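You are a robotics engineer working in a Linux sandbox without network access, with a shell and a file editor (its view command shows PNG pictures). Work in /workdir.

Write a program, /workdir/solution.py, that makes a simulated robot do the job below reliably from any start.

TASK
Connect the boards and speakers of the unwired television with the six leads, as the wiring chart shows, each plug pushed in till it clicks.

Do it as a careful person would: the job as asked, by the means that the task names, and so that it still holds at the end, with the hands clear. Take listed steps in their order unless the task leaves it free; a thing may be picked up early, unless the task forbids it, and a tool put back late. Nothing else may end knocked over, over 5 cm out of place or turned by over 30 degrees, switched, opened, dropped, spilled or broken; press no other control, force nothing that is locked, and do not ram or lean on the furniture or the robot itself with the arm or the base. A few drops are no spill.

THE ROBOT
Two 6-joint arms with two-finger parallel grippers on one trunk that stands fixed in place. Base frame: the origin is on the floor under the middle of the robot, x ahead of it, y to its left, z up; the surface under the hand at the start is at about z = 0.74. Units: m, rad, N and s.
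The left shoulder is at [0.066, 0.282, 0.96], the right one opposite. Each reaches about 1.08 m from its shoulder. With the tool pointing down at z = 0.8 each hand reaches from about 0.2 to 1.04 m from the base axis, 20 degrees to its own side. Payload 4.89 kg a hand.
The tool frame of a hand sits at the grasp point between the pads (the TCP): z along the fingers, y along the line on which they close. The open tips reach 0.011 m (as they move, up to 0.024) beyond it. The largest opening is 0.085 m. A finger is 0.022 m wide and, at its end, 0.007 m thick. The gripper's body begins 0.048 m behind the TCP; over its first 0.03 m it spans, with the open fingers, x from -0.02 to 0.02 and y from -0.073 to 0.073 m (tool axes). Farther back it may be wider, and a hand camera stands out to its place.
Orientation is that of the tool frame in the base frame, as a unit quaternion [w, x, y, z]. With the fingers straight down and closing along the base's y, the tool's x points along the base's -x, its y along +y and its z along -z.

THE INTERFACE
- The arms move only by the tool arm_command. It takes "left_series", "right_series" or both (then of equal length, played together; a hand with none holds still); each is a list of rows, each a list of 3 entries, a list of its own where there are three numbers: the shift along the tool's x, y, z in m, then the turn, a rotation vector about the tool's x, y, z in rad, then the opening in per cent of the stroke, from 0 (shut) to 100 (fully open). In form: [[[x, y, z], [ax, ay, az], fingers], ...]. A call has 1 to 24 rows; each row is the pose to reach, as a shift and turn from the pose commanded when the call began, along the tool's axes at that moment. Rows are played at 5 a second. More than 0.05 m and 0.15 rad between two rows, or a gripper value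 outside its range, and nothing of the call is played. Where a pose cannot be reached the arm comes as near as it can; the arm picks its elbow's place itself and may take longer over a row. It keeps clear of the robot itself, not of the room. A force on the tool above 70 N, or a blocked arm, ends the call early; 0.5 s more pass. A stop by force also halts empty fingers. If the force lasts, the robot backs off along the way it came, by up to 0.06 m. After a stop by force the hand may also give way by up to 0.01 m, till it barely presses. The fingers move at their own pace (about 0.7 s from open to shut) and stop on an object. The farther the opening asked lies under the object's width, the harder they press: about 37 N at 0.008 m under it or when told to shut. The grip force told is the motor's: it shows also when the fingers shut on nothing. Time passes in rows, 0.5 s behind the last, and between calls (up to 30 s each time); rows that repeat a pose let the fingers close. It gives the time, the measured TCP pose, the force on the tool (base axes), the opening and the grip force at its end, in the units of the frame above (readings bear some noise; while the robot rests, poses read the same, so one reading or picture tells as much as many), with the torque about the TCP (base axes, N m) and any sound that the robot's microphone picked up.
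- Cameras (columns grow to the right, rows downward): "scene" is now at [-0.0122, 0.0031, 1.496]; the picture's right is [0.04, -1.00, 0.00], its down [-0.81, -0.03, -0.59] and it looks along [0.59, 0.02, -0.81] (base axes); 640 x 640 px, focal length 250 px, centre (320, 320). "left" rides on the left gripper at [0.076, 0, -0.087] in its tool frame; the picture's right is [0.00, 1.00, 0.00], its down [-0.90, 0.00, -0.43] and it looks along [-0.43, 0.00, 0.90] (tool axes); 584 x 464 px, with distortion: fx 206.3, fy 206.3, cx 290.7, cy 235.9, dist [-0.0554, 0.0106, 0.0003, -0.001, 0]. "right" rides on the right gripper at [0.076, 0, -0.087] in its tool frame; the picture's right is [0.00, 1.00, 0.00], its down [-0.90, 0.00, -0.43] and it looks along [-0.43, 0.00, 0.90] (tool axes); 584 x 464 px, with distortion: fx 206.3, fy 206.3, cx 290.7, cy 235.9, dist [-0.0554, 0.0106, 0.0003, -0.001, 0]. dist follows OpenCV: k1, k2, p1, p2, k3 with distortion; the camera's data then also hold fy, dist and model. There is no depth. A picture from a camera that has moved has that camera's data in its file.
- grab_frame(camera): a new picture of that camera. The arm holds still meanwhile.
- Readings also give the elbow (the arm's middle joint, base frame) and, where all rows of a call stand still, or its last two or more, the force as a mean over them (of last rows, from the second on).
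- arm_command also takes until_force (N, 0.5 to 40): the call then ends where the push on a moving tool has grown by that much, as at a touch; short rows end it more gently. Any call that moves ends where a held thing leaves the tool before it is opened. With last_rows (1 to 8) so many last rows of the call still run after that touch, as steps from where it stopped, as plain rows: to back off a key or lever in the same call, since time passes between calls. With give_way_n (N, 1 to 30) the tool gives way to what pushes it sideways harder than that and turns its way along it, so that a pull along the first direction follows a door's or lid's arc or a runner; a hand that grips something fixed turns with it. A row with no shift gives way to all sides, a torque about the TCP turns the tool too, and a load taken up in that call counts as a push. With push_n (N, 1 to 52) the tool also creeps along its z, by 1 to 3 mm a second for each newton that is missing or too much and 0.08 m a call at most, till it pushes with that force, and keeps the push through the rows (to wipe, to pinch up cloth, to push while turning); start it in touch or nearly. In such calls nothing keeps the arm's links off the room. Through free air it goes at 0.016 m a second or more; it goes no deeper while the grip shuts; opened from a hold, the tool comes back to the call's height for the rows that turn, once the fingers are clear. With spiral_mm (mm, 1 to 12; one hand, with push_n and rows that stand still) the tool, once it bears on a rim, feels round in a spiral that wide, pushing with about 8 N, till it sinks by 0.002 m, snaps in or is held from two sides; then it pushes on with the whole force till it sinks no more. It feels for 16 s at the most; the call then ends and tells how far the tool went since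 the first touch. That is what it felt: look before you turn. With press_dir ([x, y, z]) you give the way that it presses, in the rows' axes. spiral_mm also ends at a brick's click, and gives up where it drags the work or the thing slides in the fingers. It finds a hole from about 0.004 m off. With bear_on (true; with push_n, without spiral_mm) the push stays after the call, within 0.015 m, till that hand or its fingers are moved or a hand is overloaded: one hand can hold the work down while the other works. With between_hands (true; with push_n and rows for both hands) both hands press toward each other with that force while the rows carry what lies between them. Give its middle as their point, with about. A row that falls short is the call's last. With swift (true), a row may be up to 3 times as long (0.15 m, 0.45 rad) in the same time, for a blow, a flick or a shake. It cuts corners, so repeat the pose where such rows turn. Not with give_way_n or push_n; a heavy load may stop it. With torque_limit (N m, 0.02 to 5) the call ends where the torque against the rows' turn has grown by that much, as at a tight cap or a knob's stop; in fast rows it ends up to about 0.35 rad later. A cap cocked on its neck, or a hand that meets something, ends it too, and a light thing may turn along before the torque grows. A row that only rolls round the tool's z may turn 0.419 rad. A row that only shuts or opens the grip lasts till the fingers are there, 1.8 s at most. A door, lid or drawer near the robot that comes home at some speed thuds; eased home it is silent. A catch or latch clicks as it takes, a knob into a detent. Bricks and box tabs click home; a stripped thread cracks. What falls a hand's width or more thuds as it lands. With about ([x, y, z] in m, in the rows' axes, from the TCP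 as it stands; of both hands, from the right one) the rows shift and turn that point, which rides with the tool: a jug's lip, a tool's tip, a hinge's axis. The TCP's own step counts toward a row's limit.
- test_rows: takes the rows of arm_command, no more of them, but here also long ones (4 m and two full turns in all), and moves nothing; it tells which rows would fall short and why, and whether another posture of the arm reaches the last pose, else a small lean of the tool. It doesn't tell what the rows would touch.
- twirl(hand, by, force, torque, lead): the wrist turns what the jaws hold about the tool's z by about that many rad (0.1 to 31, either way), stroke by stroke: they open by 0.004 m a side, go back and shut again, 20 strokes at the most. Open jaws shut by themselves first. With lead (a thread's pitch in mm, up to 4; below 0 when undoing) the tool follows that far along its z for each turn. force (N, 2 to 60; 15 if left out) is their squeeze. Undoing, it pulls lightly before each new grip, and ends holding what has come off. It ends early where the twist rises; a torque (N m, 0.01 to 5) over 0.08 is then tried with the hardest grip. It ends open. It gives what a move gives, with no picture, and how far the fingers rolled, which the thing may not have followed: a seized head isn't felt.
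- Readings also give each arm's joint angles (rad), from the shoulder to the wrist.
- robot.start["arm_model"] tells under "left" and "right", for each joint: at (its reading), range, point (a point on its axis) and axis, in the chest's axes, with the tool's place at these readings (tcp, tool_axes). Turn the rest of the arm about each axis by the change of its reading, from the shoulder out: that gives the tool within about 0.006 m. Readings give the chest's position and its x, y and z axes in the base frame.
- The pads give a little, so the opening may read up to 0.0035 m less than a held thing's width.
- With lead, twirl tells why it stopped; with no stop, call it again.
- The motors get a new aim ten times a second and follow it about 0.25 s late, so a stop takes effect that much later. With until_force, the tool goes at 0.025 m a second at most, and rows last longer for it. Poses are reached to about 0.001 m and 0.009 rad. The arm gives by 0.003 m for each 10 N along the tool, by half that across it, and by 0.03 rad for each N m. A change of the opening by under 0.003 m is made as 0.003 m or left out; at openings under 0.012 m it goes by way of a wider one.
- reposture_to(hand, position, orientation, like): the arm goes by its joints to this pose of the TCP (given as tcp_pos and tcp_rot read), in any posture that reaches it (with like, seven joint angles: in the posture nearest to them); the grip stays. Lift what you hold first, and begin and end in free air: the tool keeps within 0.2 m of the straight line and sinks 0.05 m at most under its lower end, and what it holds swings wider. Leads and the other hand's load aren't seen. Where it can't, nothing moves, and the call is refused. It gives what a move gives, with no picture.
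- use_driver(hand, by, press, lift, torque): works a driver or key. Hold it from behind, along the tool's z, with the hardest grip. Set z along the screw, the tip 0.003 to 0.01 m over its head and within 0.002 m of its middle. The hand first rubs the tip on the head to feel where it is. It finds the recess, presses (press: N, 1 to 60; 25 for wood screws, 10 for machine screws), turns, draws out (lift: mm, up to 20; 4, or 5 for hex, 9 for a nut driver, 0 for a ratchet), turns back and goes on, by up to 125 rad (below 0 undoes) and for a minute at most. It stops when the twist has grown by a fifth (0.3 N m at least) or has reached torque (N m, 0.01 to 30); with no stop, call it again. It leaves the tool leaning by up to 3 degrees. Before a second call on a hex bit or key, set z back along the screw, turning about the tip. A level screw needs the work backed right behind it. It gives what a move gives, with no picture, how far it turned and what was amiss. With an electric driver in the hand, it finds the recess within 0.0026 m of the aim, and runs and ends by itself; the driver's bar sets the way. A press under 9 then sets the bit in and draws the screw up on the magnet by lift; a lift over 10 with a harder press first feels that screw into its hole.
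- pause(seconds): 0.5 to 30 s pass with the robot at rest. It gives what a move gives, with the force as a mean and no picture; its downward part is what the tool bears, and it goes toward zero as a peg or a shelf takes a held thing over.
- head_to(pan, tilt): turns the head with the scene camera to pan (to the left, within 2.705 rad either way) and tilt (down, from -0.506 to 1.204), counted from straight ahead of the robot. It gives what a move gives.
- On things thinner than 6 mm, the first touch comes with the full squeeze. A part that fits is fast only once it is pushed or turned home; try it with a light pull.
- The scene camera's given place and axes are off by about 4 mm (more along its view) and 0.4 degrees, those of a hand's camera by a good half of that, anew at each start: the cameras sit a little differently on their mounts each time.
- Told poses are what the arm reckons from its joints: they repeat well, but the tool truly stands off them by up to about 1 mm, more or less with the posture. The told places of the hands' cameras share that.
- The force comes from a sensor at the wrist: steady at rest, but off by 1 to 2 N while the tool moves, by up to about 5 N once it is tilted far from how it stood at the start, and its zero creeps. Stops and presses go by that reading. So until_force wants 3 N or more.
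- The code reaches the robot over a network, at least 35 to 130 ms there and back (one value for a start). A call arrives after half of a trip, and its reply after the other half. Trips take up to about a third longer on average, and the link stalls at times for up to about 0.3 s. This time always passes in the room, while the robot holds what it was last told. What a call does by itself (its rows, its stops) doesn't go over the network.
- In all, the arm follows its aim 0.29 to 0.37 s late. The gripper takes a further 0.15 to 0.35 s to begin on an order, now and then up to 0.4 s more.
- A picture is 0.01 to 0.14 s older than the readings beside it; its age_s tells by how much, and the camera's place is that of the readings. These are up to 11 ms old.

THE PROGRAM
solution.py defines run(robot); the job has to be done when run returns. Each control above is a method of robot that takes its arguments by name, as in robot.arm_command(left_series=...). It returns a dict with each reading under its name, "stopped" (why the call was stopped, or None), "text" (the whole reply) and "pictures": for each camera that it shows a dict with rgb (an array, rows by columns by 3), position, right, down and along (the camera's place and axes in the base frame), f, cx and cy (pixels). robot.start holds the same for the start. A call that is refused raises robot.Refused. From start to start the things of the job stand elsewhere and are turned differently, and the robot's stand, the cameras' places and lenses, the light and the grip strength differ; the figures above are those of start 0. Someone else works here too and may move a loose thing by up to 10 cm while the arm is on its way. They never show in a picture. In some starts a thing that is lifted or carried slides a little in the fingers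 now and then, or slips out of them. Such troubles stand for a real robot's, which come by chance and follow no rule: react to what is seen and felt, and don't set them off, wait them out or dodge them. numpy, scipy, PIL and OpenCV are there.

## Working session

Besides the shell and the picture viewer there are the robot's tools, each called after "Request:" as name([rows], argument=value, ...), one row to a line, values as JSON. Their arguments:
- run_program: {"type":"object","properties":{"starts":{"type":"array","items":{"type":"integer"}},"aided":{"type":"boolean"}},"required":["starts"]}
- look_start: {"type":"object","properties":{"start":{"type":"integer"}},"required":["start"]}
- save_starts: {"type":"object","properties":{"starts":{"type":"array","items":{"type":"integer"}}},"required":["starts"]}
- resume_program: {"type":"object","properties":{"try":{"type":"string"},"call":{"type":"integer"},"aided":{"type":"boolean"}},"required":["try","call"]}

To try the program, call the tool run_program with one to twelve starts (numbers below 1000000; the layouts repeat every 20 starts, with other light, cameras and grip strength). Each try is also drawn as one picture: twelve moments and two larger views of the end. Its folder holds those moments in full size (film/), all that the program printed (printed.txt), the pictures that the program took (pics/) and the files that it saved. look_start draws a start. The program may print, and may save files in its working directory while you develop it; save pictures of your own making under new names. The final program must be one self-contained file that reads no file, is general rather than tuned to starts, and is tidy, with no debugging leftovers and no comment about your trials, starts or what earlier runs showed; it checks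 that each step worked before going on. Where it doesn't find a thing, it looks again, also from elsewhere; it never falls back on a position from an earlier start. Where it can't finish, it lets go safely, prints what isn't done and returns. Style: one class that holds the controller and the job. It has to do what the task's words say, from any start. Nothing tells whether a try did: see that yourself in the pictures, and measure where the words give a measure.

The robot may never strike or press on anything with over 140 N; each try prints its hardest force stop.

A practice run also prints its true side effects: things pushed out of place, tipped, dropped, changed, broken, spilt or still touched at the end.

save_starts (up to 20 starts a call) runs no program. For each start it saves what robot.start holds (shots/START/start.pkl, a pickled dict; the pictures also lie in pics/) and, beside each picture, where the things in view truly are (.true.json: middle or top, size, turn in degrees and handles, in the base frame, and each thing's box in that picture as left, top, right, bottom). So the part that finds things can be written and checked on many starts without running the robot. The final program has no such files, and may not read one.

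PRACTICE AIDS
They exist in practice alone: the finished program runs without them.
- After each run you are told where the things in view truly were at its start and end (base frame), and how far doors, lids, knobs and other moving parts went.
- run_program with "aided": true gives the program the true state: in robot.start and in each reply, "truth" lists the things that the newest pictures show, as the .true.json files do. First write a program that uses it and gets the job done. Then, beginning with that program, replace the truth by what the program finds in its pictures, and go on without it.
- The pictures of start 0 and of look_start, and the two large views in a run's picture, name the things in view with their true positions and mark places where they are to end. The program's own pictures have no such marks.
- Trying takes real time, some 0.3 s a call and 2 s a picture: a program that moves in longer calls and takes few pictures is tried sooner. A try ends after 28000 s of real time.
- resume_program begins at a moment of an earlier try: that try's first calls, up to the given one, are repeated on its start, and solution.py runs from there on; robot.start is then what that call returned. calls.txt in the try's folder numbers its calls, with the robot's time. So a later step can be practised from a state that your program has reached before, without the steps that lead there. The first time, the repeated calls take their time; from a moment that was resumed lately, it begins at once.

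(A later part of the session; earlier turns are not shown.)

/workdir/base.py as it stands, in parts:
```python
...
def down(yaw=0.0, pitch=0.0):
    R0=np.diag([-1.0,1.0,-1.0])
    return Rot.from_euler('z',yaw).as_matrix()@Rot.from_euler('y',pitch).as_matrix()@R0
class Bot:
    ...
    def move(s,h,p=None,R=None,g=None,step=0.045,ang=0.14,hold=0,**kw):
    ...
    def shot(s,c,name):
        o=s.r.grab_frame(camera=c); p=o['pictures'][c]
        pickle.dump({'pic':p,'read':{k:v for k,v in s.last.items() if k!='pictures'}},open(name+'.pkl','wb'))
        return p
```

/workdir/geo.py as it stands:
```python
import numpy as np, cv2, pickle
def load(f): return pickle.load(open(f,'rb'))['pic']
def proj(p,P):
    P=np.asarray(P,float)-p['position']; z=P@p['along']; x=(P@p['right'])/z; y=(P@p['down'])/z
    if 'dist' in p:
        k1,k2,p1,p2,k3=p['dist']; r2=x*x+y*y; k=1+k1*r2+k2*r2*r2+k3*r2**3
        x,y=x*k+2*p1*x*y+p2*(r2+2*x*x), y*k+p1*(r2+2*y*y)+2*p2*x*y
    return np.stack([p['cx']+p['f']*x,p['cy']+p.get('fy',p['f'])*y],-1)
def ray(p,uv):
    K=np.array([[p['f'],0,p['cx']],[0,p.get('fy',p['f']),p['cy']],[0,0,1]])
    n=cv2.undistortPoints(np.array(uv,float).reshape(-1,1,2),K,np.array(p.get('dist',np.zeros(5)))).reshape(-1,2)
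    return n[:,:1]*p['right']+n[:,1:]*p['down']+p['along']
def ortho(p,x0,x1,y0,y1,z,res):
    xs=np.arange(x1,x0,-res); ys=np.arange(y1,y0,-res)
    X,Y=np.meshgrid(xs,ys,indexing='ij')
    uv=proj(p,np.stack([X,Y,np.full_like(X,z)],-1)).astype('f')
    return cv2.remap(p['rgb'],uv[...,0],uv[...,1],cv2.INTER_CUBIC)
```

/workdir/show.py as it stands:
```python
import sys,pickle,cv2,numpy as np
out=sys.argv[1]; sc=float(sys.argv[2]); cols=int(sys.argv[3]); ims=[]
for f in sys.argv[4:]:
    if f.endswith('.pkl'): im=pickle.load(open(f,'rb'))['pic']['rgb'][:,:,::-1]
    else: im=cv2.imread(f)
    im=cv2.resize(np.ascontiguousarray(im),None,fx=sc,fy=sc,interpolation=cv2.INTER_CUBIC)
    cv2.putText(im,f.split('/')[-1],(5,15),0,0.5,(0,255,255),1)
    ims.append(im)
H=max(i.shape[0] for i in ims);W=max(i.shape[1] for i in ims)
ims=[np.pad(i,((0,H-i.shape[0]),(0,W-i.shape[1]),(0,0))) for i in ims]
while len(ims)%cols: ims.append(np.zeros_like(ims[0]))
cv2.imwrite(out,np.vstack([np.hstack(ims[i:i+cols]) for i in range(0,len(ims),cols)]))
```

View /workdir/runs/004_start0/film.png

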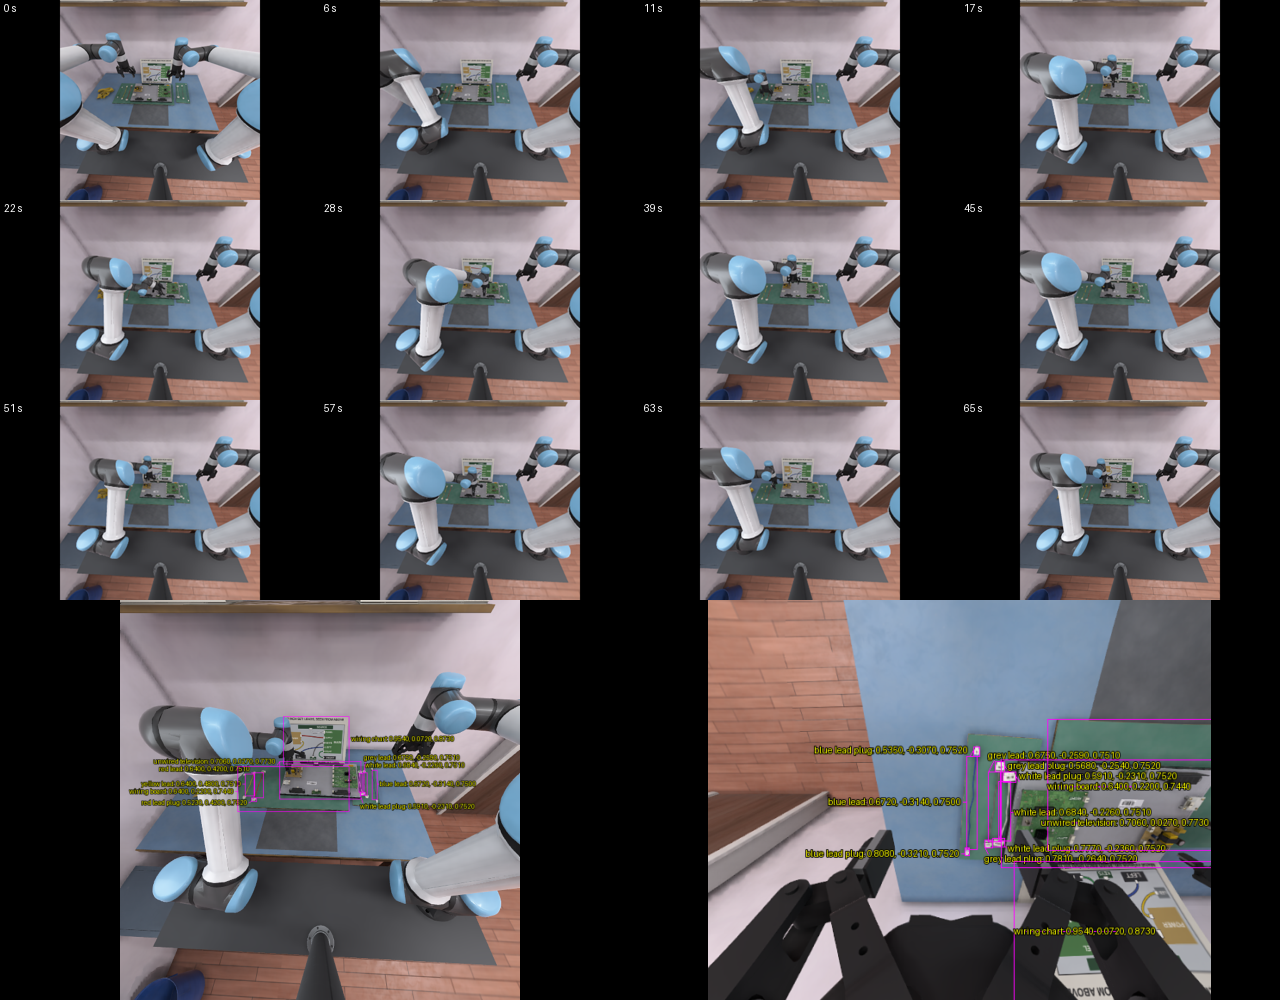

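```bash
cd /workdir; R=runs/004_start0; python3 show.py v/a.png 1.5 2 $R/p1.pkl $R/p2.pkl $R/s1.pkl $R/s2.pkl; cat $R/calls.txt | head -30
```

```text
1 2.0 s arm_command
2 4.5 s arm_command
3 4.7 s grab_frame
4 6.0 s arm_command
5 6.1 s grab_frame
6 7.7 s arm_command
7 7.8 s grab_frame
8 9.8 s arm_command
9 11.5 s arm_command
10 11.6 s grab_frame
11 13.6 s arm_command
12 13.7 s grab_frame
13 16.6 s arm_command
14 19.0 s arm_command
15 19.1 s grab_frame
16 20.5 s arm_command
17 20.6 s grab_frame
18 22.4 s arm_command
19 22.5 s grab_frame
20 24.6 s arm_command
21 26.6 s arm_command
22 26.7 s grab_frame
23 28.5 s arm_command
24 28.6 s grab_frame
25 30.4 s arm_command
26 30.5 s grab_frame
27 32.2 s arm_command
28 32.4 s grab_frame
29 34.1 s arm_command
30 34.3 s grab_frame
```

View /workdir/v/a.png

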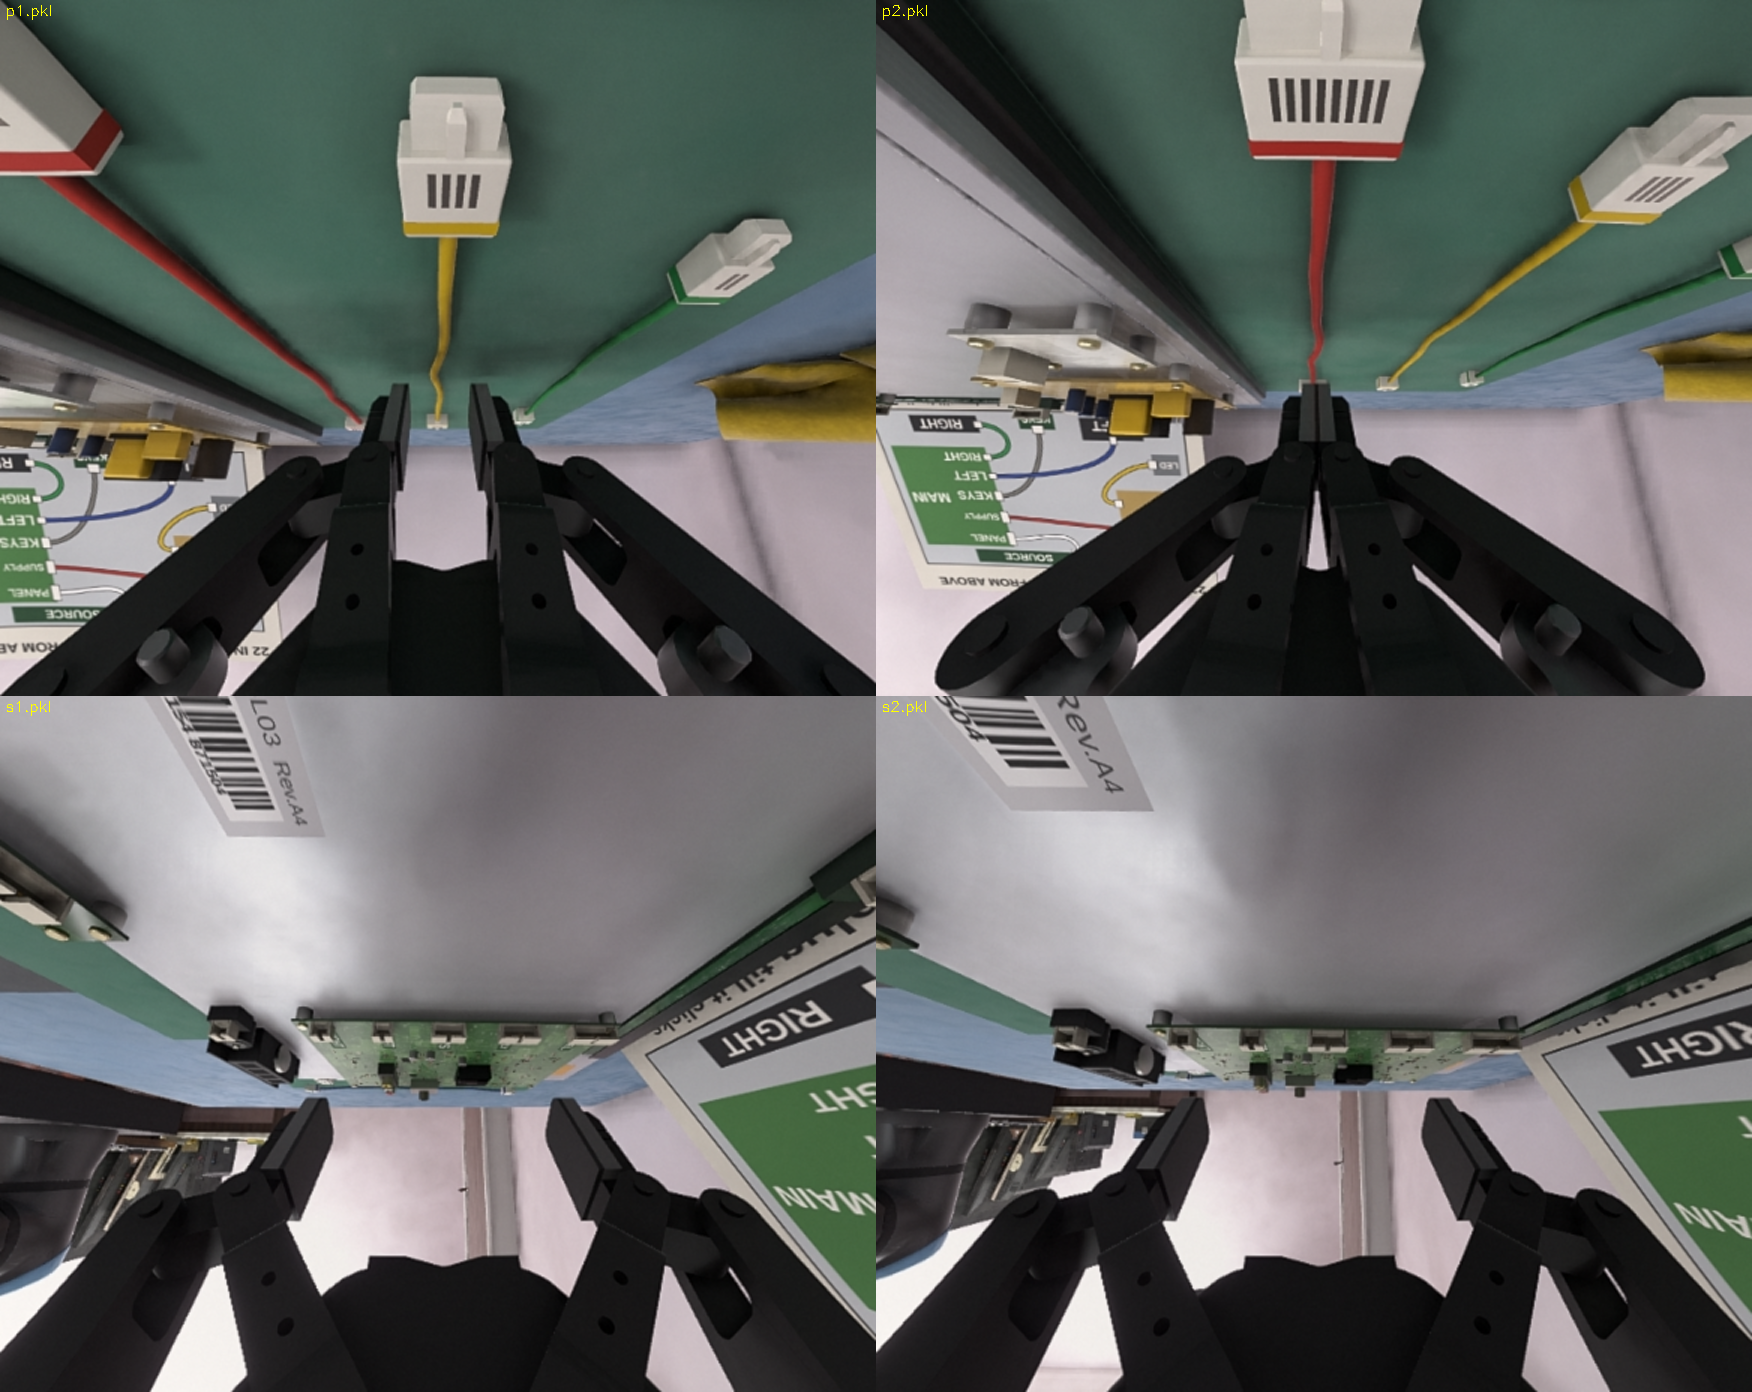

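```bash
cd /workdir; R=runs/004_start0; ls $R/film; python3 - <<'E'
import pickle,glob,cv2,numpy as np
for n in ['p3','s0','s1','s2','s3','m0_0']:
    d=pickle.load(open(f'/workdir/runs/004_start0/{n}.pkl','rb'))['read']; print(n,d['clock'],d['stopped'],d['left_tcp_pos'],d['left_force'],d['left_joint angles'])
fs=sorted(glob.glob('/workdir/runs/004_start0/film/*'))
ims=[cv2.resize(cv2.imread(f)[150:400,60:460],None,fx=1.5,fy=1.5) for f in fs[2:6]]
ims+= [cv2.resize(pickle.load(open(f'/workdir/runs/004_start0/{n}.pkl','rb'))['pic']['rgb'][:,:,::-1],(600,375)) for n in ['p3','s0']]
cv2.imwrite('/workdir/v/a.png',np.vstack([np.hstack(ims[:3]),np.hstack(ims[3:])]))
E
```

```text
00_0s.png
01_6s.png
02_11s.png
03_17s.png
04_22s.png
05_28s.png
06_39s.png
07_45s.png
08_51s.png
09_57s.png
10_63s.png
11_65s.png
p3 11.5 stopped in row 6 (left hand): the force on the tool passed its limit at 70 N (the readings are from after the stop); the commanded pose is now the measured one [0.5649, 0.4188, 0.7709] [-1.2, 1.1, 5.1] [-0.229, 0.565, 0.0, 1.826, 1.986, 1.649, -0.209]
s0 13.6 stopped in row 7 (left hand): the force on the tool passed its limit at 89 N (the readings are from after the stop); the commanded pose is now the measured one [0.6859, 0.2675, 0.7737] [-4.3, -0.1, 7.9] [0.028, 0.717, 0.0, 1.545, 2.058, 1.569, -0.021]
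s1 19.0 None [0.6999, -0.0047, 0.8381] [1.1, -0.7, 0.5] [0.185, 0.766, 0.0, 1.581, 2.546, 0.817, -1.293]
s2 20.5 None [0.6998, -0.0203, 0.8232] [1.3, -0.8, 0.5] [0.187, 0.827, 0.0, 1.58, 2.637, 0.731, -1.265]
s3 22.4 None [0.6054, -0.0215, 0.8236] [1.1, -1.3, -0.1] [0.218, 0.705, 0.0, 1.861, 2.834, 0.738, -1.218]
m0_0 26.6 None [0.7053, -0.0156, 0.8292] [-0.3, 0.1, 0.3] [0.424, 0.836, 0.0, 1.194, 2.032, 1.58, -1.133]
```

View /workdir/v/a.png

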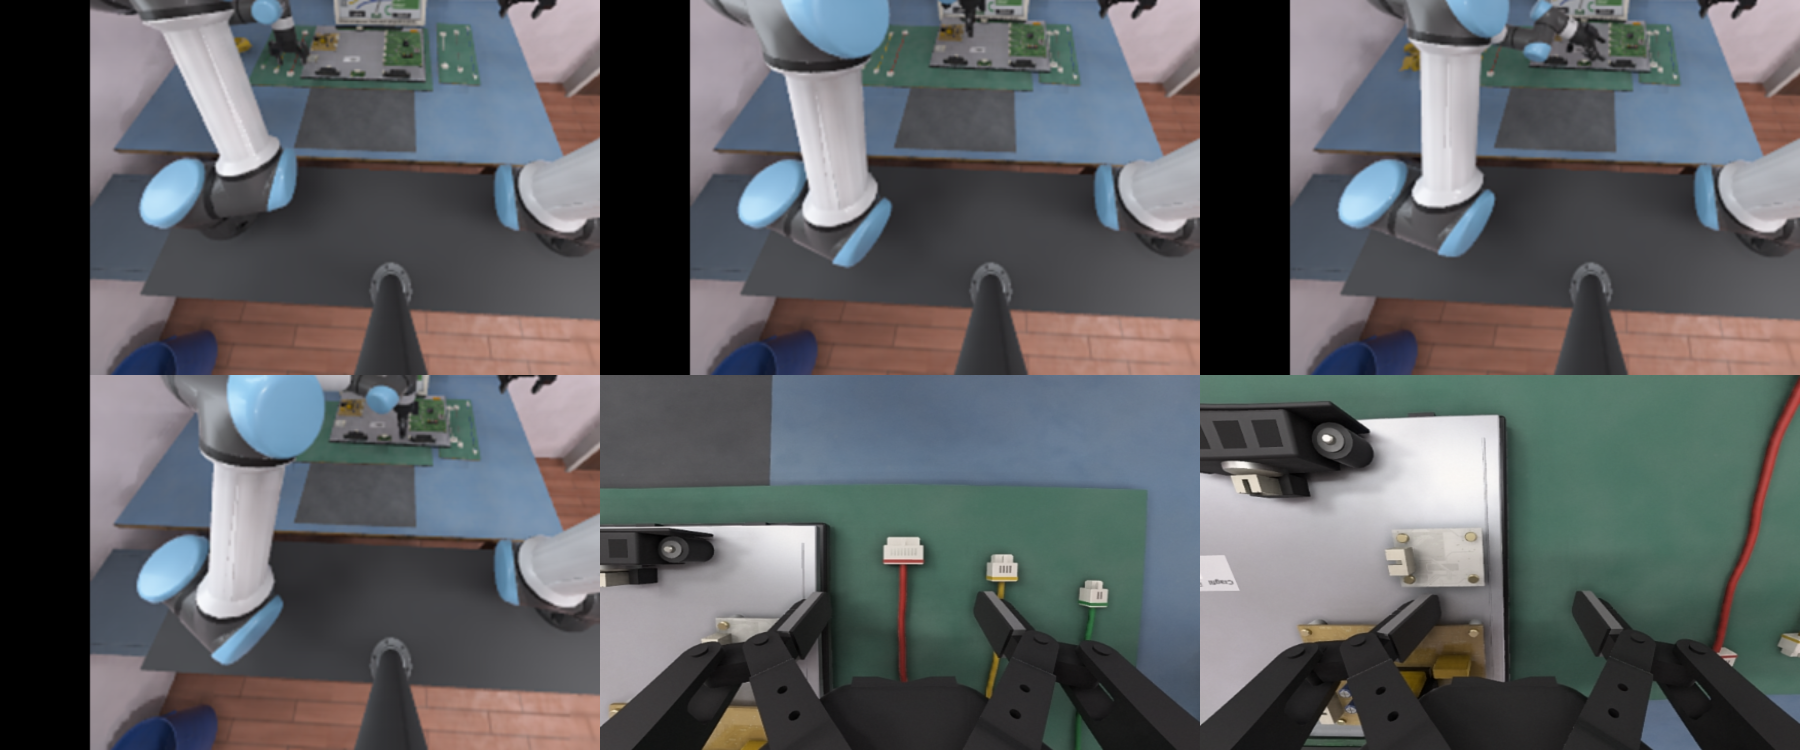

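```bash
cd /workdir; cat base.py > solution.py; cat >> solution.py <<'E'
CAM=np.array([0.076,0,-0.087])
def run(robot):
    b=Bot(robot); rad=np.radians
    def cam(h,c,R,name,g=None):
        b.move(h,np.array(c)-R@CAM,R,g=g,hold=2); b.shot(h,name)
    b.move('right',[0.55,-0.35,1.05])
    for k,yaw in enumerate([0,90,-90]):
        b.move('left',[0.65,0.1,0.9],down(rad(yaw),0))
        for i,(x,y) in enumerate([(0.70,0.04),(0.58,0.04),(0.55,0.16),(0.56,0.29),(0.68,0.27),(0.72,0.16)]):
            R=down(rad(yaw),0)
            cam('left',np.array([x,y,0.92])+R[:,0]*0.02,R,'m%d_%d'%(k,i))
    b.move('left',[0.65,0.1,0.9],down(rad(-90),0),g=0)
    cam('left',[0.695,0.11,0.85],down(rad(-90),rad(-45)),'s1')
    cam('left',[0.695,0.095,0.825],down(rad(-90),rad(-50)),'s2')
    cam('left',[0.60,0.095,0.825],down(rad(-90),rad(-50)),'s3')
    cam('left',[0.64,0.09,0.812],down(rad(-90),rad(-54)),'s4')
    b.move('left',[0.65,0.1,0.92],down(0,0),g=100)
    b.move('left',[0.55,0.45,0.92],down(0,0),g=100)
    for k,yaw in enumerate([0,90,-90,160]):
        R=down(rad(yaw),0)
        cam('left',np.array([0.53,0.46,0.90])+R[:,0]*0.02,R,'q%d'%k)
E
```

```text
(no output)
```

Request:
run_program(starts=[0])

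```text
start 0: the program ran to its end; ended at 77 s after 60 calls; force stops 0; side effects: none; picture: runs/005_start0/film.png
truly, at the start (base frame, m): white lead middle [0.678, -0.199, 0.751]; white lead plug middle [0.584, -0.194, 0.752], turned -2.0 degrees; white lead plug middle [0.772, -0.203, 0.752], turned 176.0 degrees; red lead middle [0.64, 0.42, 0.751]; red lead plug middle [0.523, 0.42, 0.752], turned 0.0 degrees; red lead plug middle [0.757, 0.42, 0.752], turned -180.0 degrees; yellow lead middle [0.64, 0.48, 0.751]; yellow lead plug middle [0.536, 0.48, 0.752], turned 5.0 degrees; yellow lead plug middle [0.744, 0.48, 0.752], turned 175.0 degrees; grey lead middle [0.675, -0.258, 0.751]; grey lead plug middle [0.568, -0.253, 0.752], turned -5.0 degrees; grey lead plug middle [0.781, -0.264, 0.752], turned 179.0 degrees; blue lead middle [0.672, -0.313, 0.75]; blue lead plug middle [0.536, -0.307, 0.752], turned -9.0 degrees; blue lead plug middle [0.808, -0.32, 0.752], turned 176.0 degrees; green lead middle [0.64, 0.54, 0.751]
truly, at the end (base frame, m): white lead middle [0.678, -0.199, 0.751]; white lead plug middle [0.584, -0.194, 0.752], turned -2.0 degrees; white lead plug middle [0.772, -0.203, 0.752], turned 176.0 degrees; red lead middle [0.64, 0.42, 0.751]; red lead plug middle [0.523, 0.42, 0.752], turned 0.0 degrees; yellow lead middle [0.64, 0.48, 0.751]; yellow lead plug middle [0.536, 0.48, 0.752], turned 5.0 degrees; grey lead middle [0.675, -0.258, 0.751]; grey lead plug middle [0.568, -0.253, 0.752], turned -5.0 degrees; grey lead plug middle [0.781, -0.264, 0.752], turned 179.0 degrees; blue lead middle [0.672, -0.313, 0.75]; blue lead plug middle [0.536, -0.307, 0.752], turned -9.0 degrees; blue lead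 plug middle [0.808, -0.32, 0.752], turned 176.0 degrees; green lead middle [0.64, 0.54, 0.751]; green lead plug middle [0.556, 0.54, 0.752], turned 1.0 degrees; wiring board middle [0.64, 0.22, 0.744], turned -90.0 degrees
```

```bash
cd /workdir; R=runs/005_start0; python3 - <<'E'
from geo import *
ims=[cv2.resize(load(f'runs/005_start0/{n}.pkl')['rgb'][0:240,:,::-1],None,fx=3,fy=3,interpolation=cv2.INTER_CUBIC)[::-1,::-1] for n in ['s2','s4']]
cv2.imwrite('v/a.png',np.vstack(ims))
E
```

```text
(no output)
```

View /workdir/v/a.png

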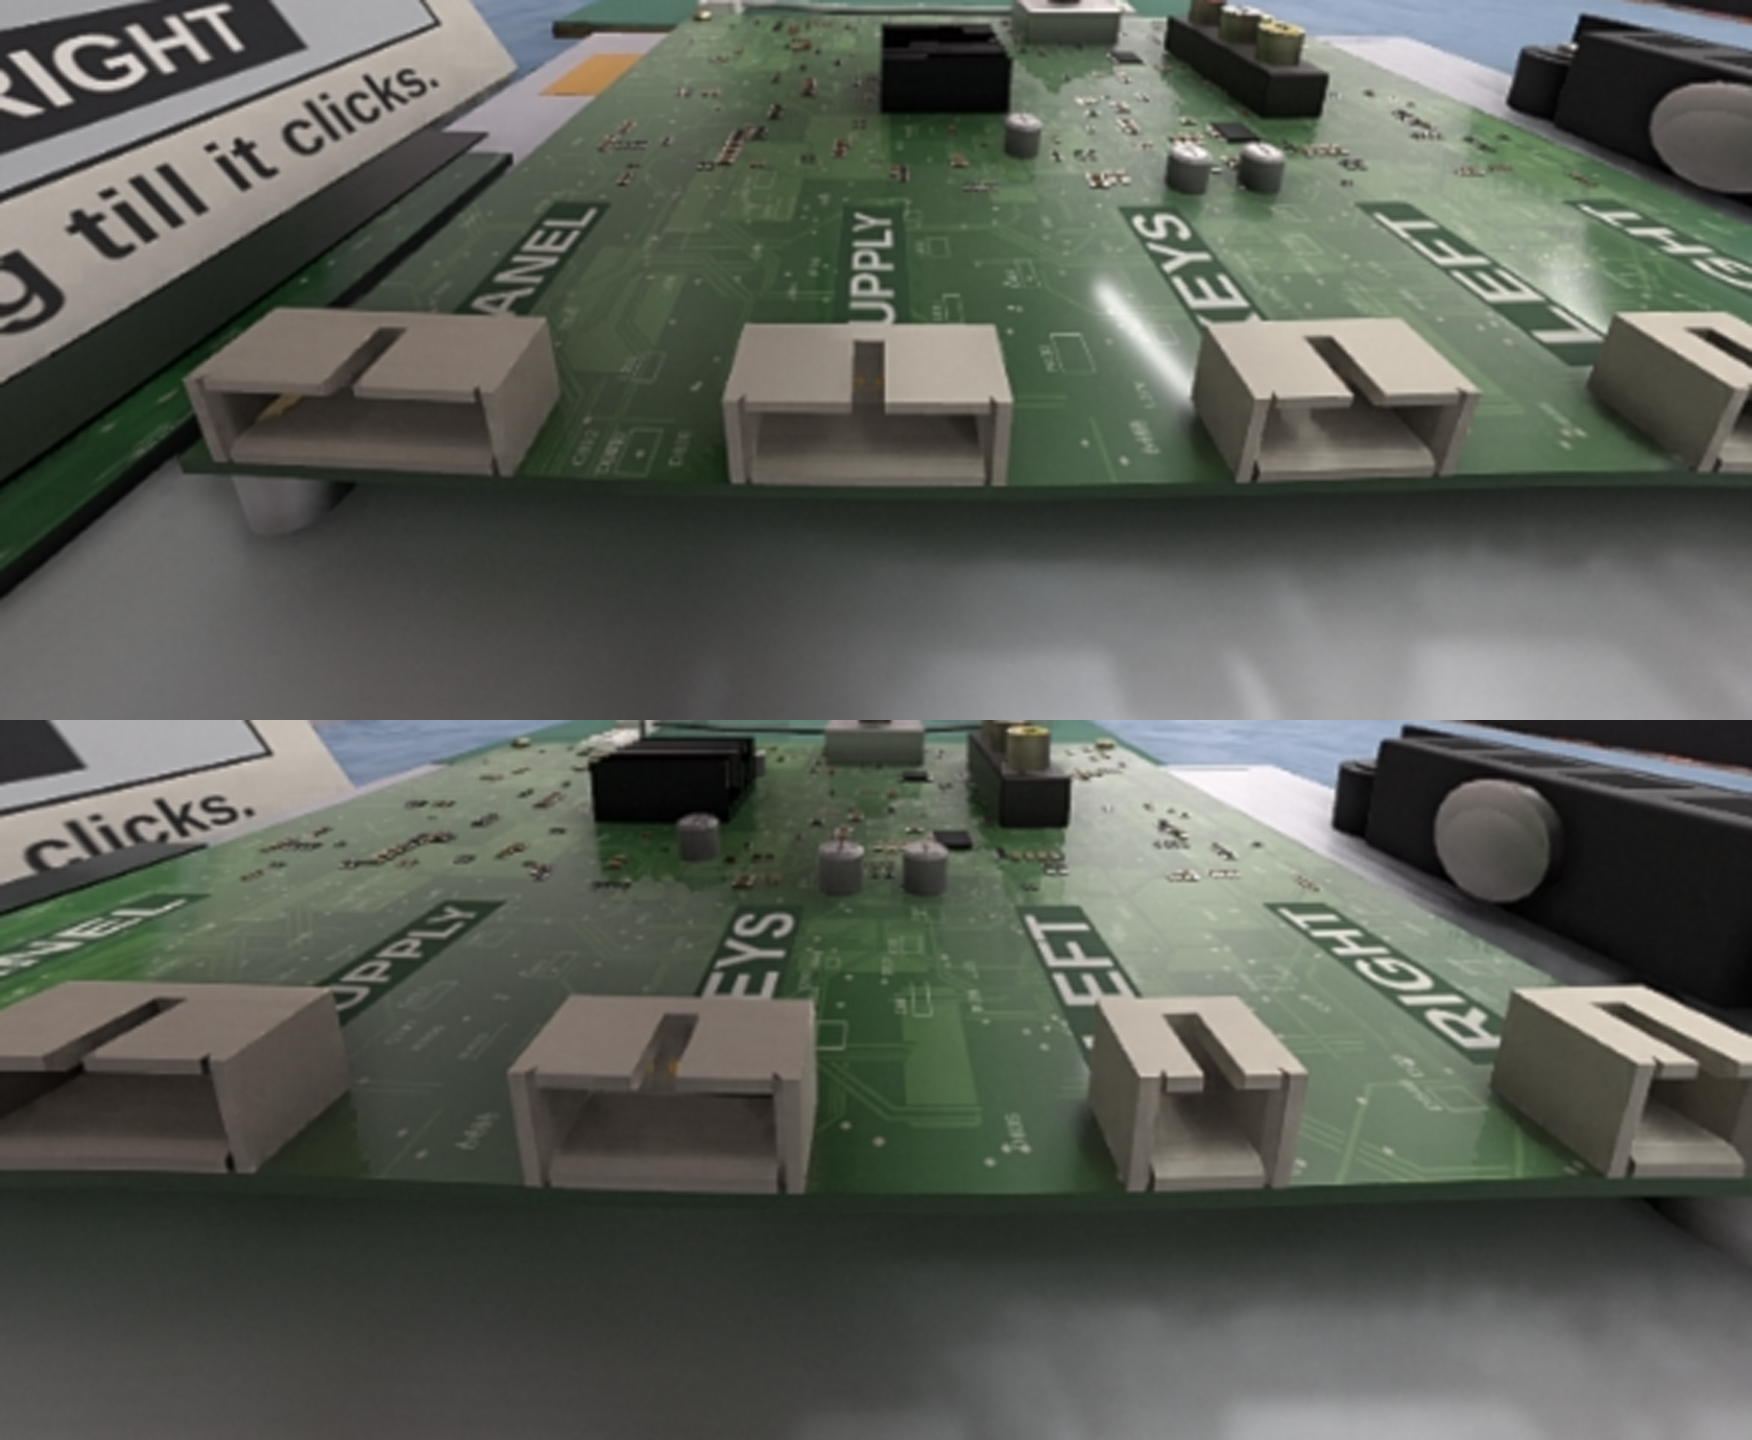

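```bash
cd /workdir; cat > ba.py <<'E'
from geo import *
from scipy.optimize import least_squares
from scipy.spatial.transform import Rotation as Rot
import glob,itertools
R='runs/005_start0/'
names=['m%d_%d'%(k,i) for k in range(3) for i in range(6)]+['q0','q1','q2','q3','s1','s2']
P={n:load(R+n+'.pkl') for n in names}
def corr(p,c):
    q=dict(p); A=np.stack([p['right'],p['down'],p['along']],1)
    q['position']=p['position']+A@c[:3]; A=A@Rot.from_rotvec(c[3:6]).as_matrix()
    q['right'],q['down'],q['along']=A.T
    return q
def tri(p,u,q,v):
    a=ray(p,u);b=ray(q,v); a/=np.linalg.norm(a,axis=1)[:,None]; b/=np.linalg.norm(b,axis=1)[:,None]
    w=q['position']-p['position']; ab=(a*b).sum(1); aw=a@w; bw=b@w
    s=(aw-ab*bw)/(1-ab*ab); t=(ab*aw-bw)/(1-ab*ab)
    X=p['position']+s[:,None]*a; Y=q['position']+t[:,None]*b
    n=np.cross(a,b); n/=np.linalg.norm(n,axis=1)[:,None]
    return (X+Y)/2,(n@w)
if __name__=='__main__':
    sift=cv2.SIFT_create(contrastThreshold=0.02)
    F={}
    for n,p in P.items():
        g=cv2.cvtColor(p['rgb'],cv2.COLOR_RGB2GRAY); m=np.zeros_like(g); m[:262]=1
        k,d=sift.detectAndCompute(g,m); F[n]=(np.array([a.pt for a in k])-0.25,d)
    M=[]
    for a,b in itertools.combinations(names,2):
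        if np.linalg.norm(P[a]['position']-P[b]['position'])<0.02: continue
        ms=[m for m,n in cv2.BFMatcher().knnMatch(F[a][1],F[b][1],k=2) if m.distance<0.7*n.distance]
        if len(ms)<5: continue
        u=F[a][0][[m.queryIdx for m in ms]]; v=F[b][0][[m.trainIdx for m in ms]]
        X,e=tri(P[a],u,P[b],v); ok=(abs(e)<0.008)&(X[:,2]>0.73)&(X[:,2]<0.82)
        if ok.sum()>=5: M.append((a,b,u[ok],v[ok]))
    print(len(M),sum(len(m[2]) for m in M))
    def res(c):
        Q={n:corr(p,np.r_[c[0],c[1],c[2],c[3:6]]) for n,p in P.items()}
        for q in Q.values(): q['f']=q['fy']=q['f']*(1+c[6])
        return np.r_[np.concatenate([tri(Q[a],u,Q[b],v)[1] for a,b,u,v in M])*1000,c[:3]/0.002*0.3]
    r=least_squares(res,np.zeros(7),loss='cauchy',f_scale=0.2,x_scale=0.001)
    print(r.x*1000,np.median(abs(res(np.zeros(7)))),np.median(abs(r.fun)))
    np.save('cal0.npy',r.x)
    Q={n:corr(p,r.x) for n,p in P.items()}
    X=np.vstack([(lambda t:t[0][abs(t[1])<0.0004])(tri(Q[a],u,Q[b],v)) for a,b,u,v in M if np.linalg.norm(P[a]['position']-P[b]['position'])>0.06])
    for nm,(x0,x1,y0,y1) in dict(label=(0.57,0.62,0.15,0.23),main=(0.56,0.75,0.005,0.045),plugs=(0.5,0.57,0.4,0.56)).items():
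        k=(X[:,0]>x0)&(X[:,0]<x1)&(X[:,1]>y0)&(X[:,1]<y1); print(nm,k.sum(),np.percentile(X[k,2],[25,50,75]) if k.any() else '')
E
python3 ba.py
```

```text
70 1630
[-1.62493664  0.08041641  1.08138284 -4.18714013  3.3378261  -2.25433681
 -3.53583015] 1.432230603928674 0.22653194627811113
label 56 [0.76311794 0.7634591  0.76406061]
main 220 [0.7727111  0.77315481 0.77352608]
plugs 9 [0.75089915 0.75691051 0.75724861]
```

```bash
cd /workdir; cat > t.py <<'E'
from ba import *
c=np.load('cal0.npy')
def L(f):
    q=corr(load(f),c); q['f']=q['fy']=q['f']*(1+c[6]); return q
def grid(o,x1,y1,res,step=0.005):
    o=o.copy()
    for i in range(0,o.shape[0],int(round(step/res))): o[i,::3]=(255,0,0); cv2.putText(o,'%.0f'%((x1-i*res)*1000),(0,i),0,0.4,(255,255,0),1)
    for i in range(0,o.shape[1],int(round(step/res))): o[::3,i]=(255,0,0); cv2.putText(o,'%.0f'%((y1-i*res)*1000),(i,10),0,0.4,(255,255,0),1)
    return o
if __name__=='__main__':
    a=[]
    for f,box,z in [('runs/004_start0/p1.pkl',(0.52,0.555,0.465,0.495),0.757),('runs/004_start0/p2.pkl',(0.505,0.54,0.405,0.435),0.757),('runs/005_start0/q0.pkl',(0.505,0.54,0.405,0.435),0.757)]:
        a.append(grid(ortho(L(f),*box,z,0.00005)[:700,:600],box[1],box[3],0.00005))
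    b=[]
    for f,box,z in [('runs/005_start0/s4.pkl',(0.63,0.665,0.035,0.065),0.783),('runs/005_start0/s2.pkl',(0.63,0.665,0.035,0.065),0.783),('runs/005_start0/m0_0.pkl',(0.63,0.665,0.035,0.065),0.783)]:
        b.append(grid(ortho(L(f),*box,z,0.00005)[:700,:600],box[1],box[3],0.00005))
    cv2.imwrite('v/a.png',np.vstack([np.hstack(a),np.hstack(b)])[:,:,::-1])
E
python3 t.py
```

```text
(no output)
```

View /workdir/v/a.png

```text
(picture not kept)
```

```bash
cd /workdir; ls . runs; cat > fitsock.py <<'E'
from t import *
from scipy.ndimage import map_coordinates
R='runs/005_start0/'
PS=[L(R+'m%d_%d.pkl'%(k,i)) for k in range(3) for i in range(6)]
# name: mouth x,y, top z, insertion heading deg, width
S=dict(panel=(0.733,0.055,0.7825,-90,27),supply=(0.691,0.055,0.7825,-90,23),keysm=(0.652,0.055,0.7825,-90,19),leftm=(0.615,0.055,0.7825,-90,11),rightm=(0.581,0.055,0.7825,-90,11),
 rspk=(0.525,0.055,0.7825,-90,11),keys=(0.531,0.15,0.7825,180,19),lspk=(0.548,0.262,0.79,180,11),led=(0.588,0.318,0.7825,90,15),pow2=(0.655,0.255,0.7825,90,15),pow1=(0.71,0.255,0.7825,90,23),source=(0.758,0.17,0.7825,0,27))
def edges(w,d=8.4,sw=2.6,sd=6.4):
    seg=[((0,-w/2),(d,-w/2),(0,1)),((0,w/2),(d,w/2),(0,-1)),((d,-w/2),(d,w/2),(-1,0)),((0,-w/2),(0,-sw/2),(1,0)),((0,w/2),(0,sw/2),(1,0)),
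         ((0.5,sw/2),(sd,sw/2),(0,1)),((0.5,-sw/2),(sd,-sw/2),(0,-1)),((sd,-sw/2),(sd,sw/2),(1,0))]
    P=[];N=[]
    for a,b,n in seg:
        a=np.array(a);b=np.array(b);k=max(2,int(np.linalg.norm(b-a)/0.7))
        for t in (np.arange(k)+0.5)/k: P.append(a+(b-a)*t);N.append(n)
    return np.array(P)/1000,np.array(N,float)
def score(p,g,c,h,E):
    Rz=np.array([[np.cos(h),-np.sin(h)],[np.sin(h),np.cos(h)],[0,0]])
    P=E[0]@Rz.T;N=E[1]@Rz.T*0.0005
    a=proj(p,c[:,None]+P+N);b=proj(p,c[:,None]+P-N)
    f=lambda u:map_coordinates(g,[u[...,1],u[...,0]],order=1)
    d=f(a)-f(b)
    return np.where(d>0,d,d*0.3).mean(1)
from scipy.optimize import minimize
out=[]
for n,(x,y,z,h,w) in S.items():
    h=np.radians(h);c0=np.array([x,y,z])
    V=[]
    for p in PS:
        u=proj(p,c0)
        if 30<u[0]<554 and 20<u[1]<255 and np.linalg.norm(p['position']-c0)<0.19: V.append((p,np.log(cv2.GaussianBlur(p['rgb'].astype('f').mean(2),(0,0),0.5)+20)))
    G=c0+np.stack(np.meshgrid(*[np.arange(-r,r+1e-6,0.0005) for r in (0.006,0.006,0.008)],indexing='ij'),-1).reshape(-1,3)
    E=edges(w)
    s=sum(score(p,g,G,h,E) for p,g in V); c=G[s.argmax()]
    r=minimize(lambda v:-sum(score(p,g,(c+v[:3]/1000)[None],h,edges(w+v[3]))[0] for p,g in V),np.zeros(4),method='Nelder-Mead',options=dict(initial_simplex=np.vstack([np.zeros(4),np.eye(4)*0.3])))
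    c=c+r.x[:3]/1000
    print(n,len(V),np.round(c*1000,2),round(w+r.x[3],2),round(-r.fun/len(V),3))
    p=min(V,key=lambda v:np.linalg.norm(v[0]['position']-c))[0]
    o=ortho(p,c[0]-0.02,c[0]+0.02,c[1]-0.02,c[1]+0.02,c[2],0.00016)[:250,:250].copy(); cv2.circle(o,(125,125),2,(255,0,0),-1); cv2.putText(o,n,(3,15),0,0.5,(255,255,0),1); out.append(o)
cv2.imwrite('v/a.png',np.vstack([np.hstack(out[:6]),np.hstack(out[6:])])[:,:,::-1])
E
python3 fitsock.py
```

```text
.:
ba.py
base.py
cal0.npy
geo.py
mont.py
pics
runs
shots
show.py
solution.py
start0
t.py
v

runs:
002_start1
003_start0
004_start0
005_start0
panel 4 [736.61  54.85 782.35] 27.55 0.419
supply 6 [692.68  54.92 782.29] 23.51 0.491
keysm 6 [651.69  55.   782.24] 19.4 0.456
leftm 5 [614.57  54.96 782.61] 11.51 0.441
rightm 6 [580.59  54.94 782.65] 11.54 0.455
rspk 4 [524.63  54.79 782.35] 11.72 0.541
keys 4 [530.74 150.12 782.34] 19.54 0.537
lspk 6 [546.63 265.05 782.73] 11.62 0.6
led 5 [586.77 319.8  782.72] 15.2 0.313
pow2 6 [658.71 255.16 782.35] 15.2 0.407
pow1 4 [706.62 255.09 782.53] 23.39 0.392
source 3 [761.31 170.03 782.18] 27.8 0.581
```

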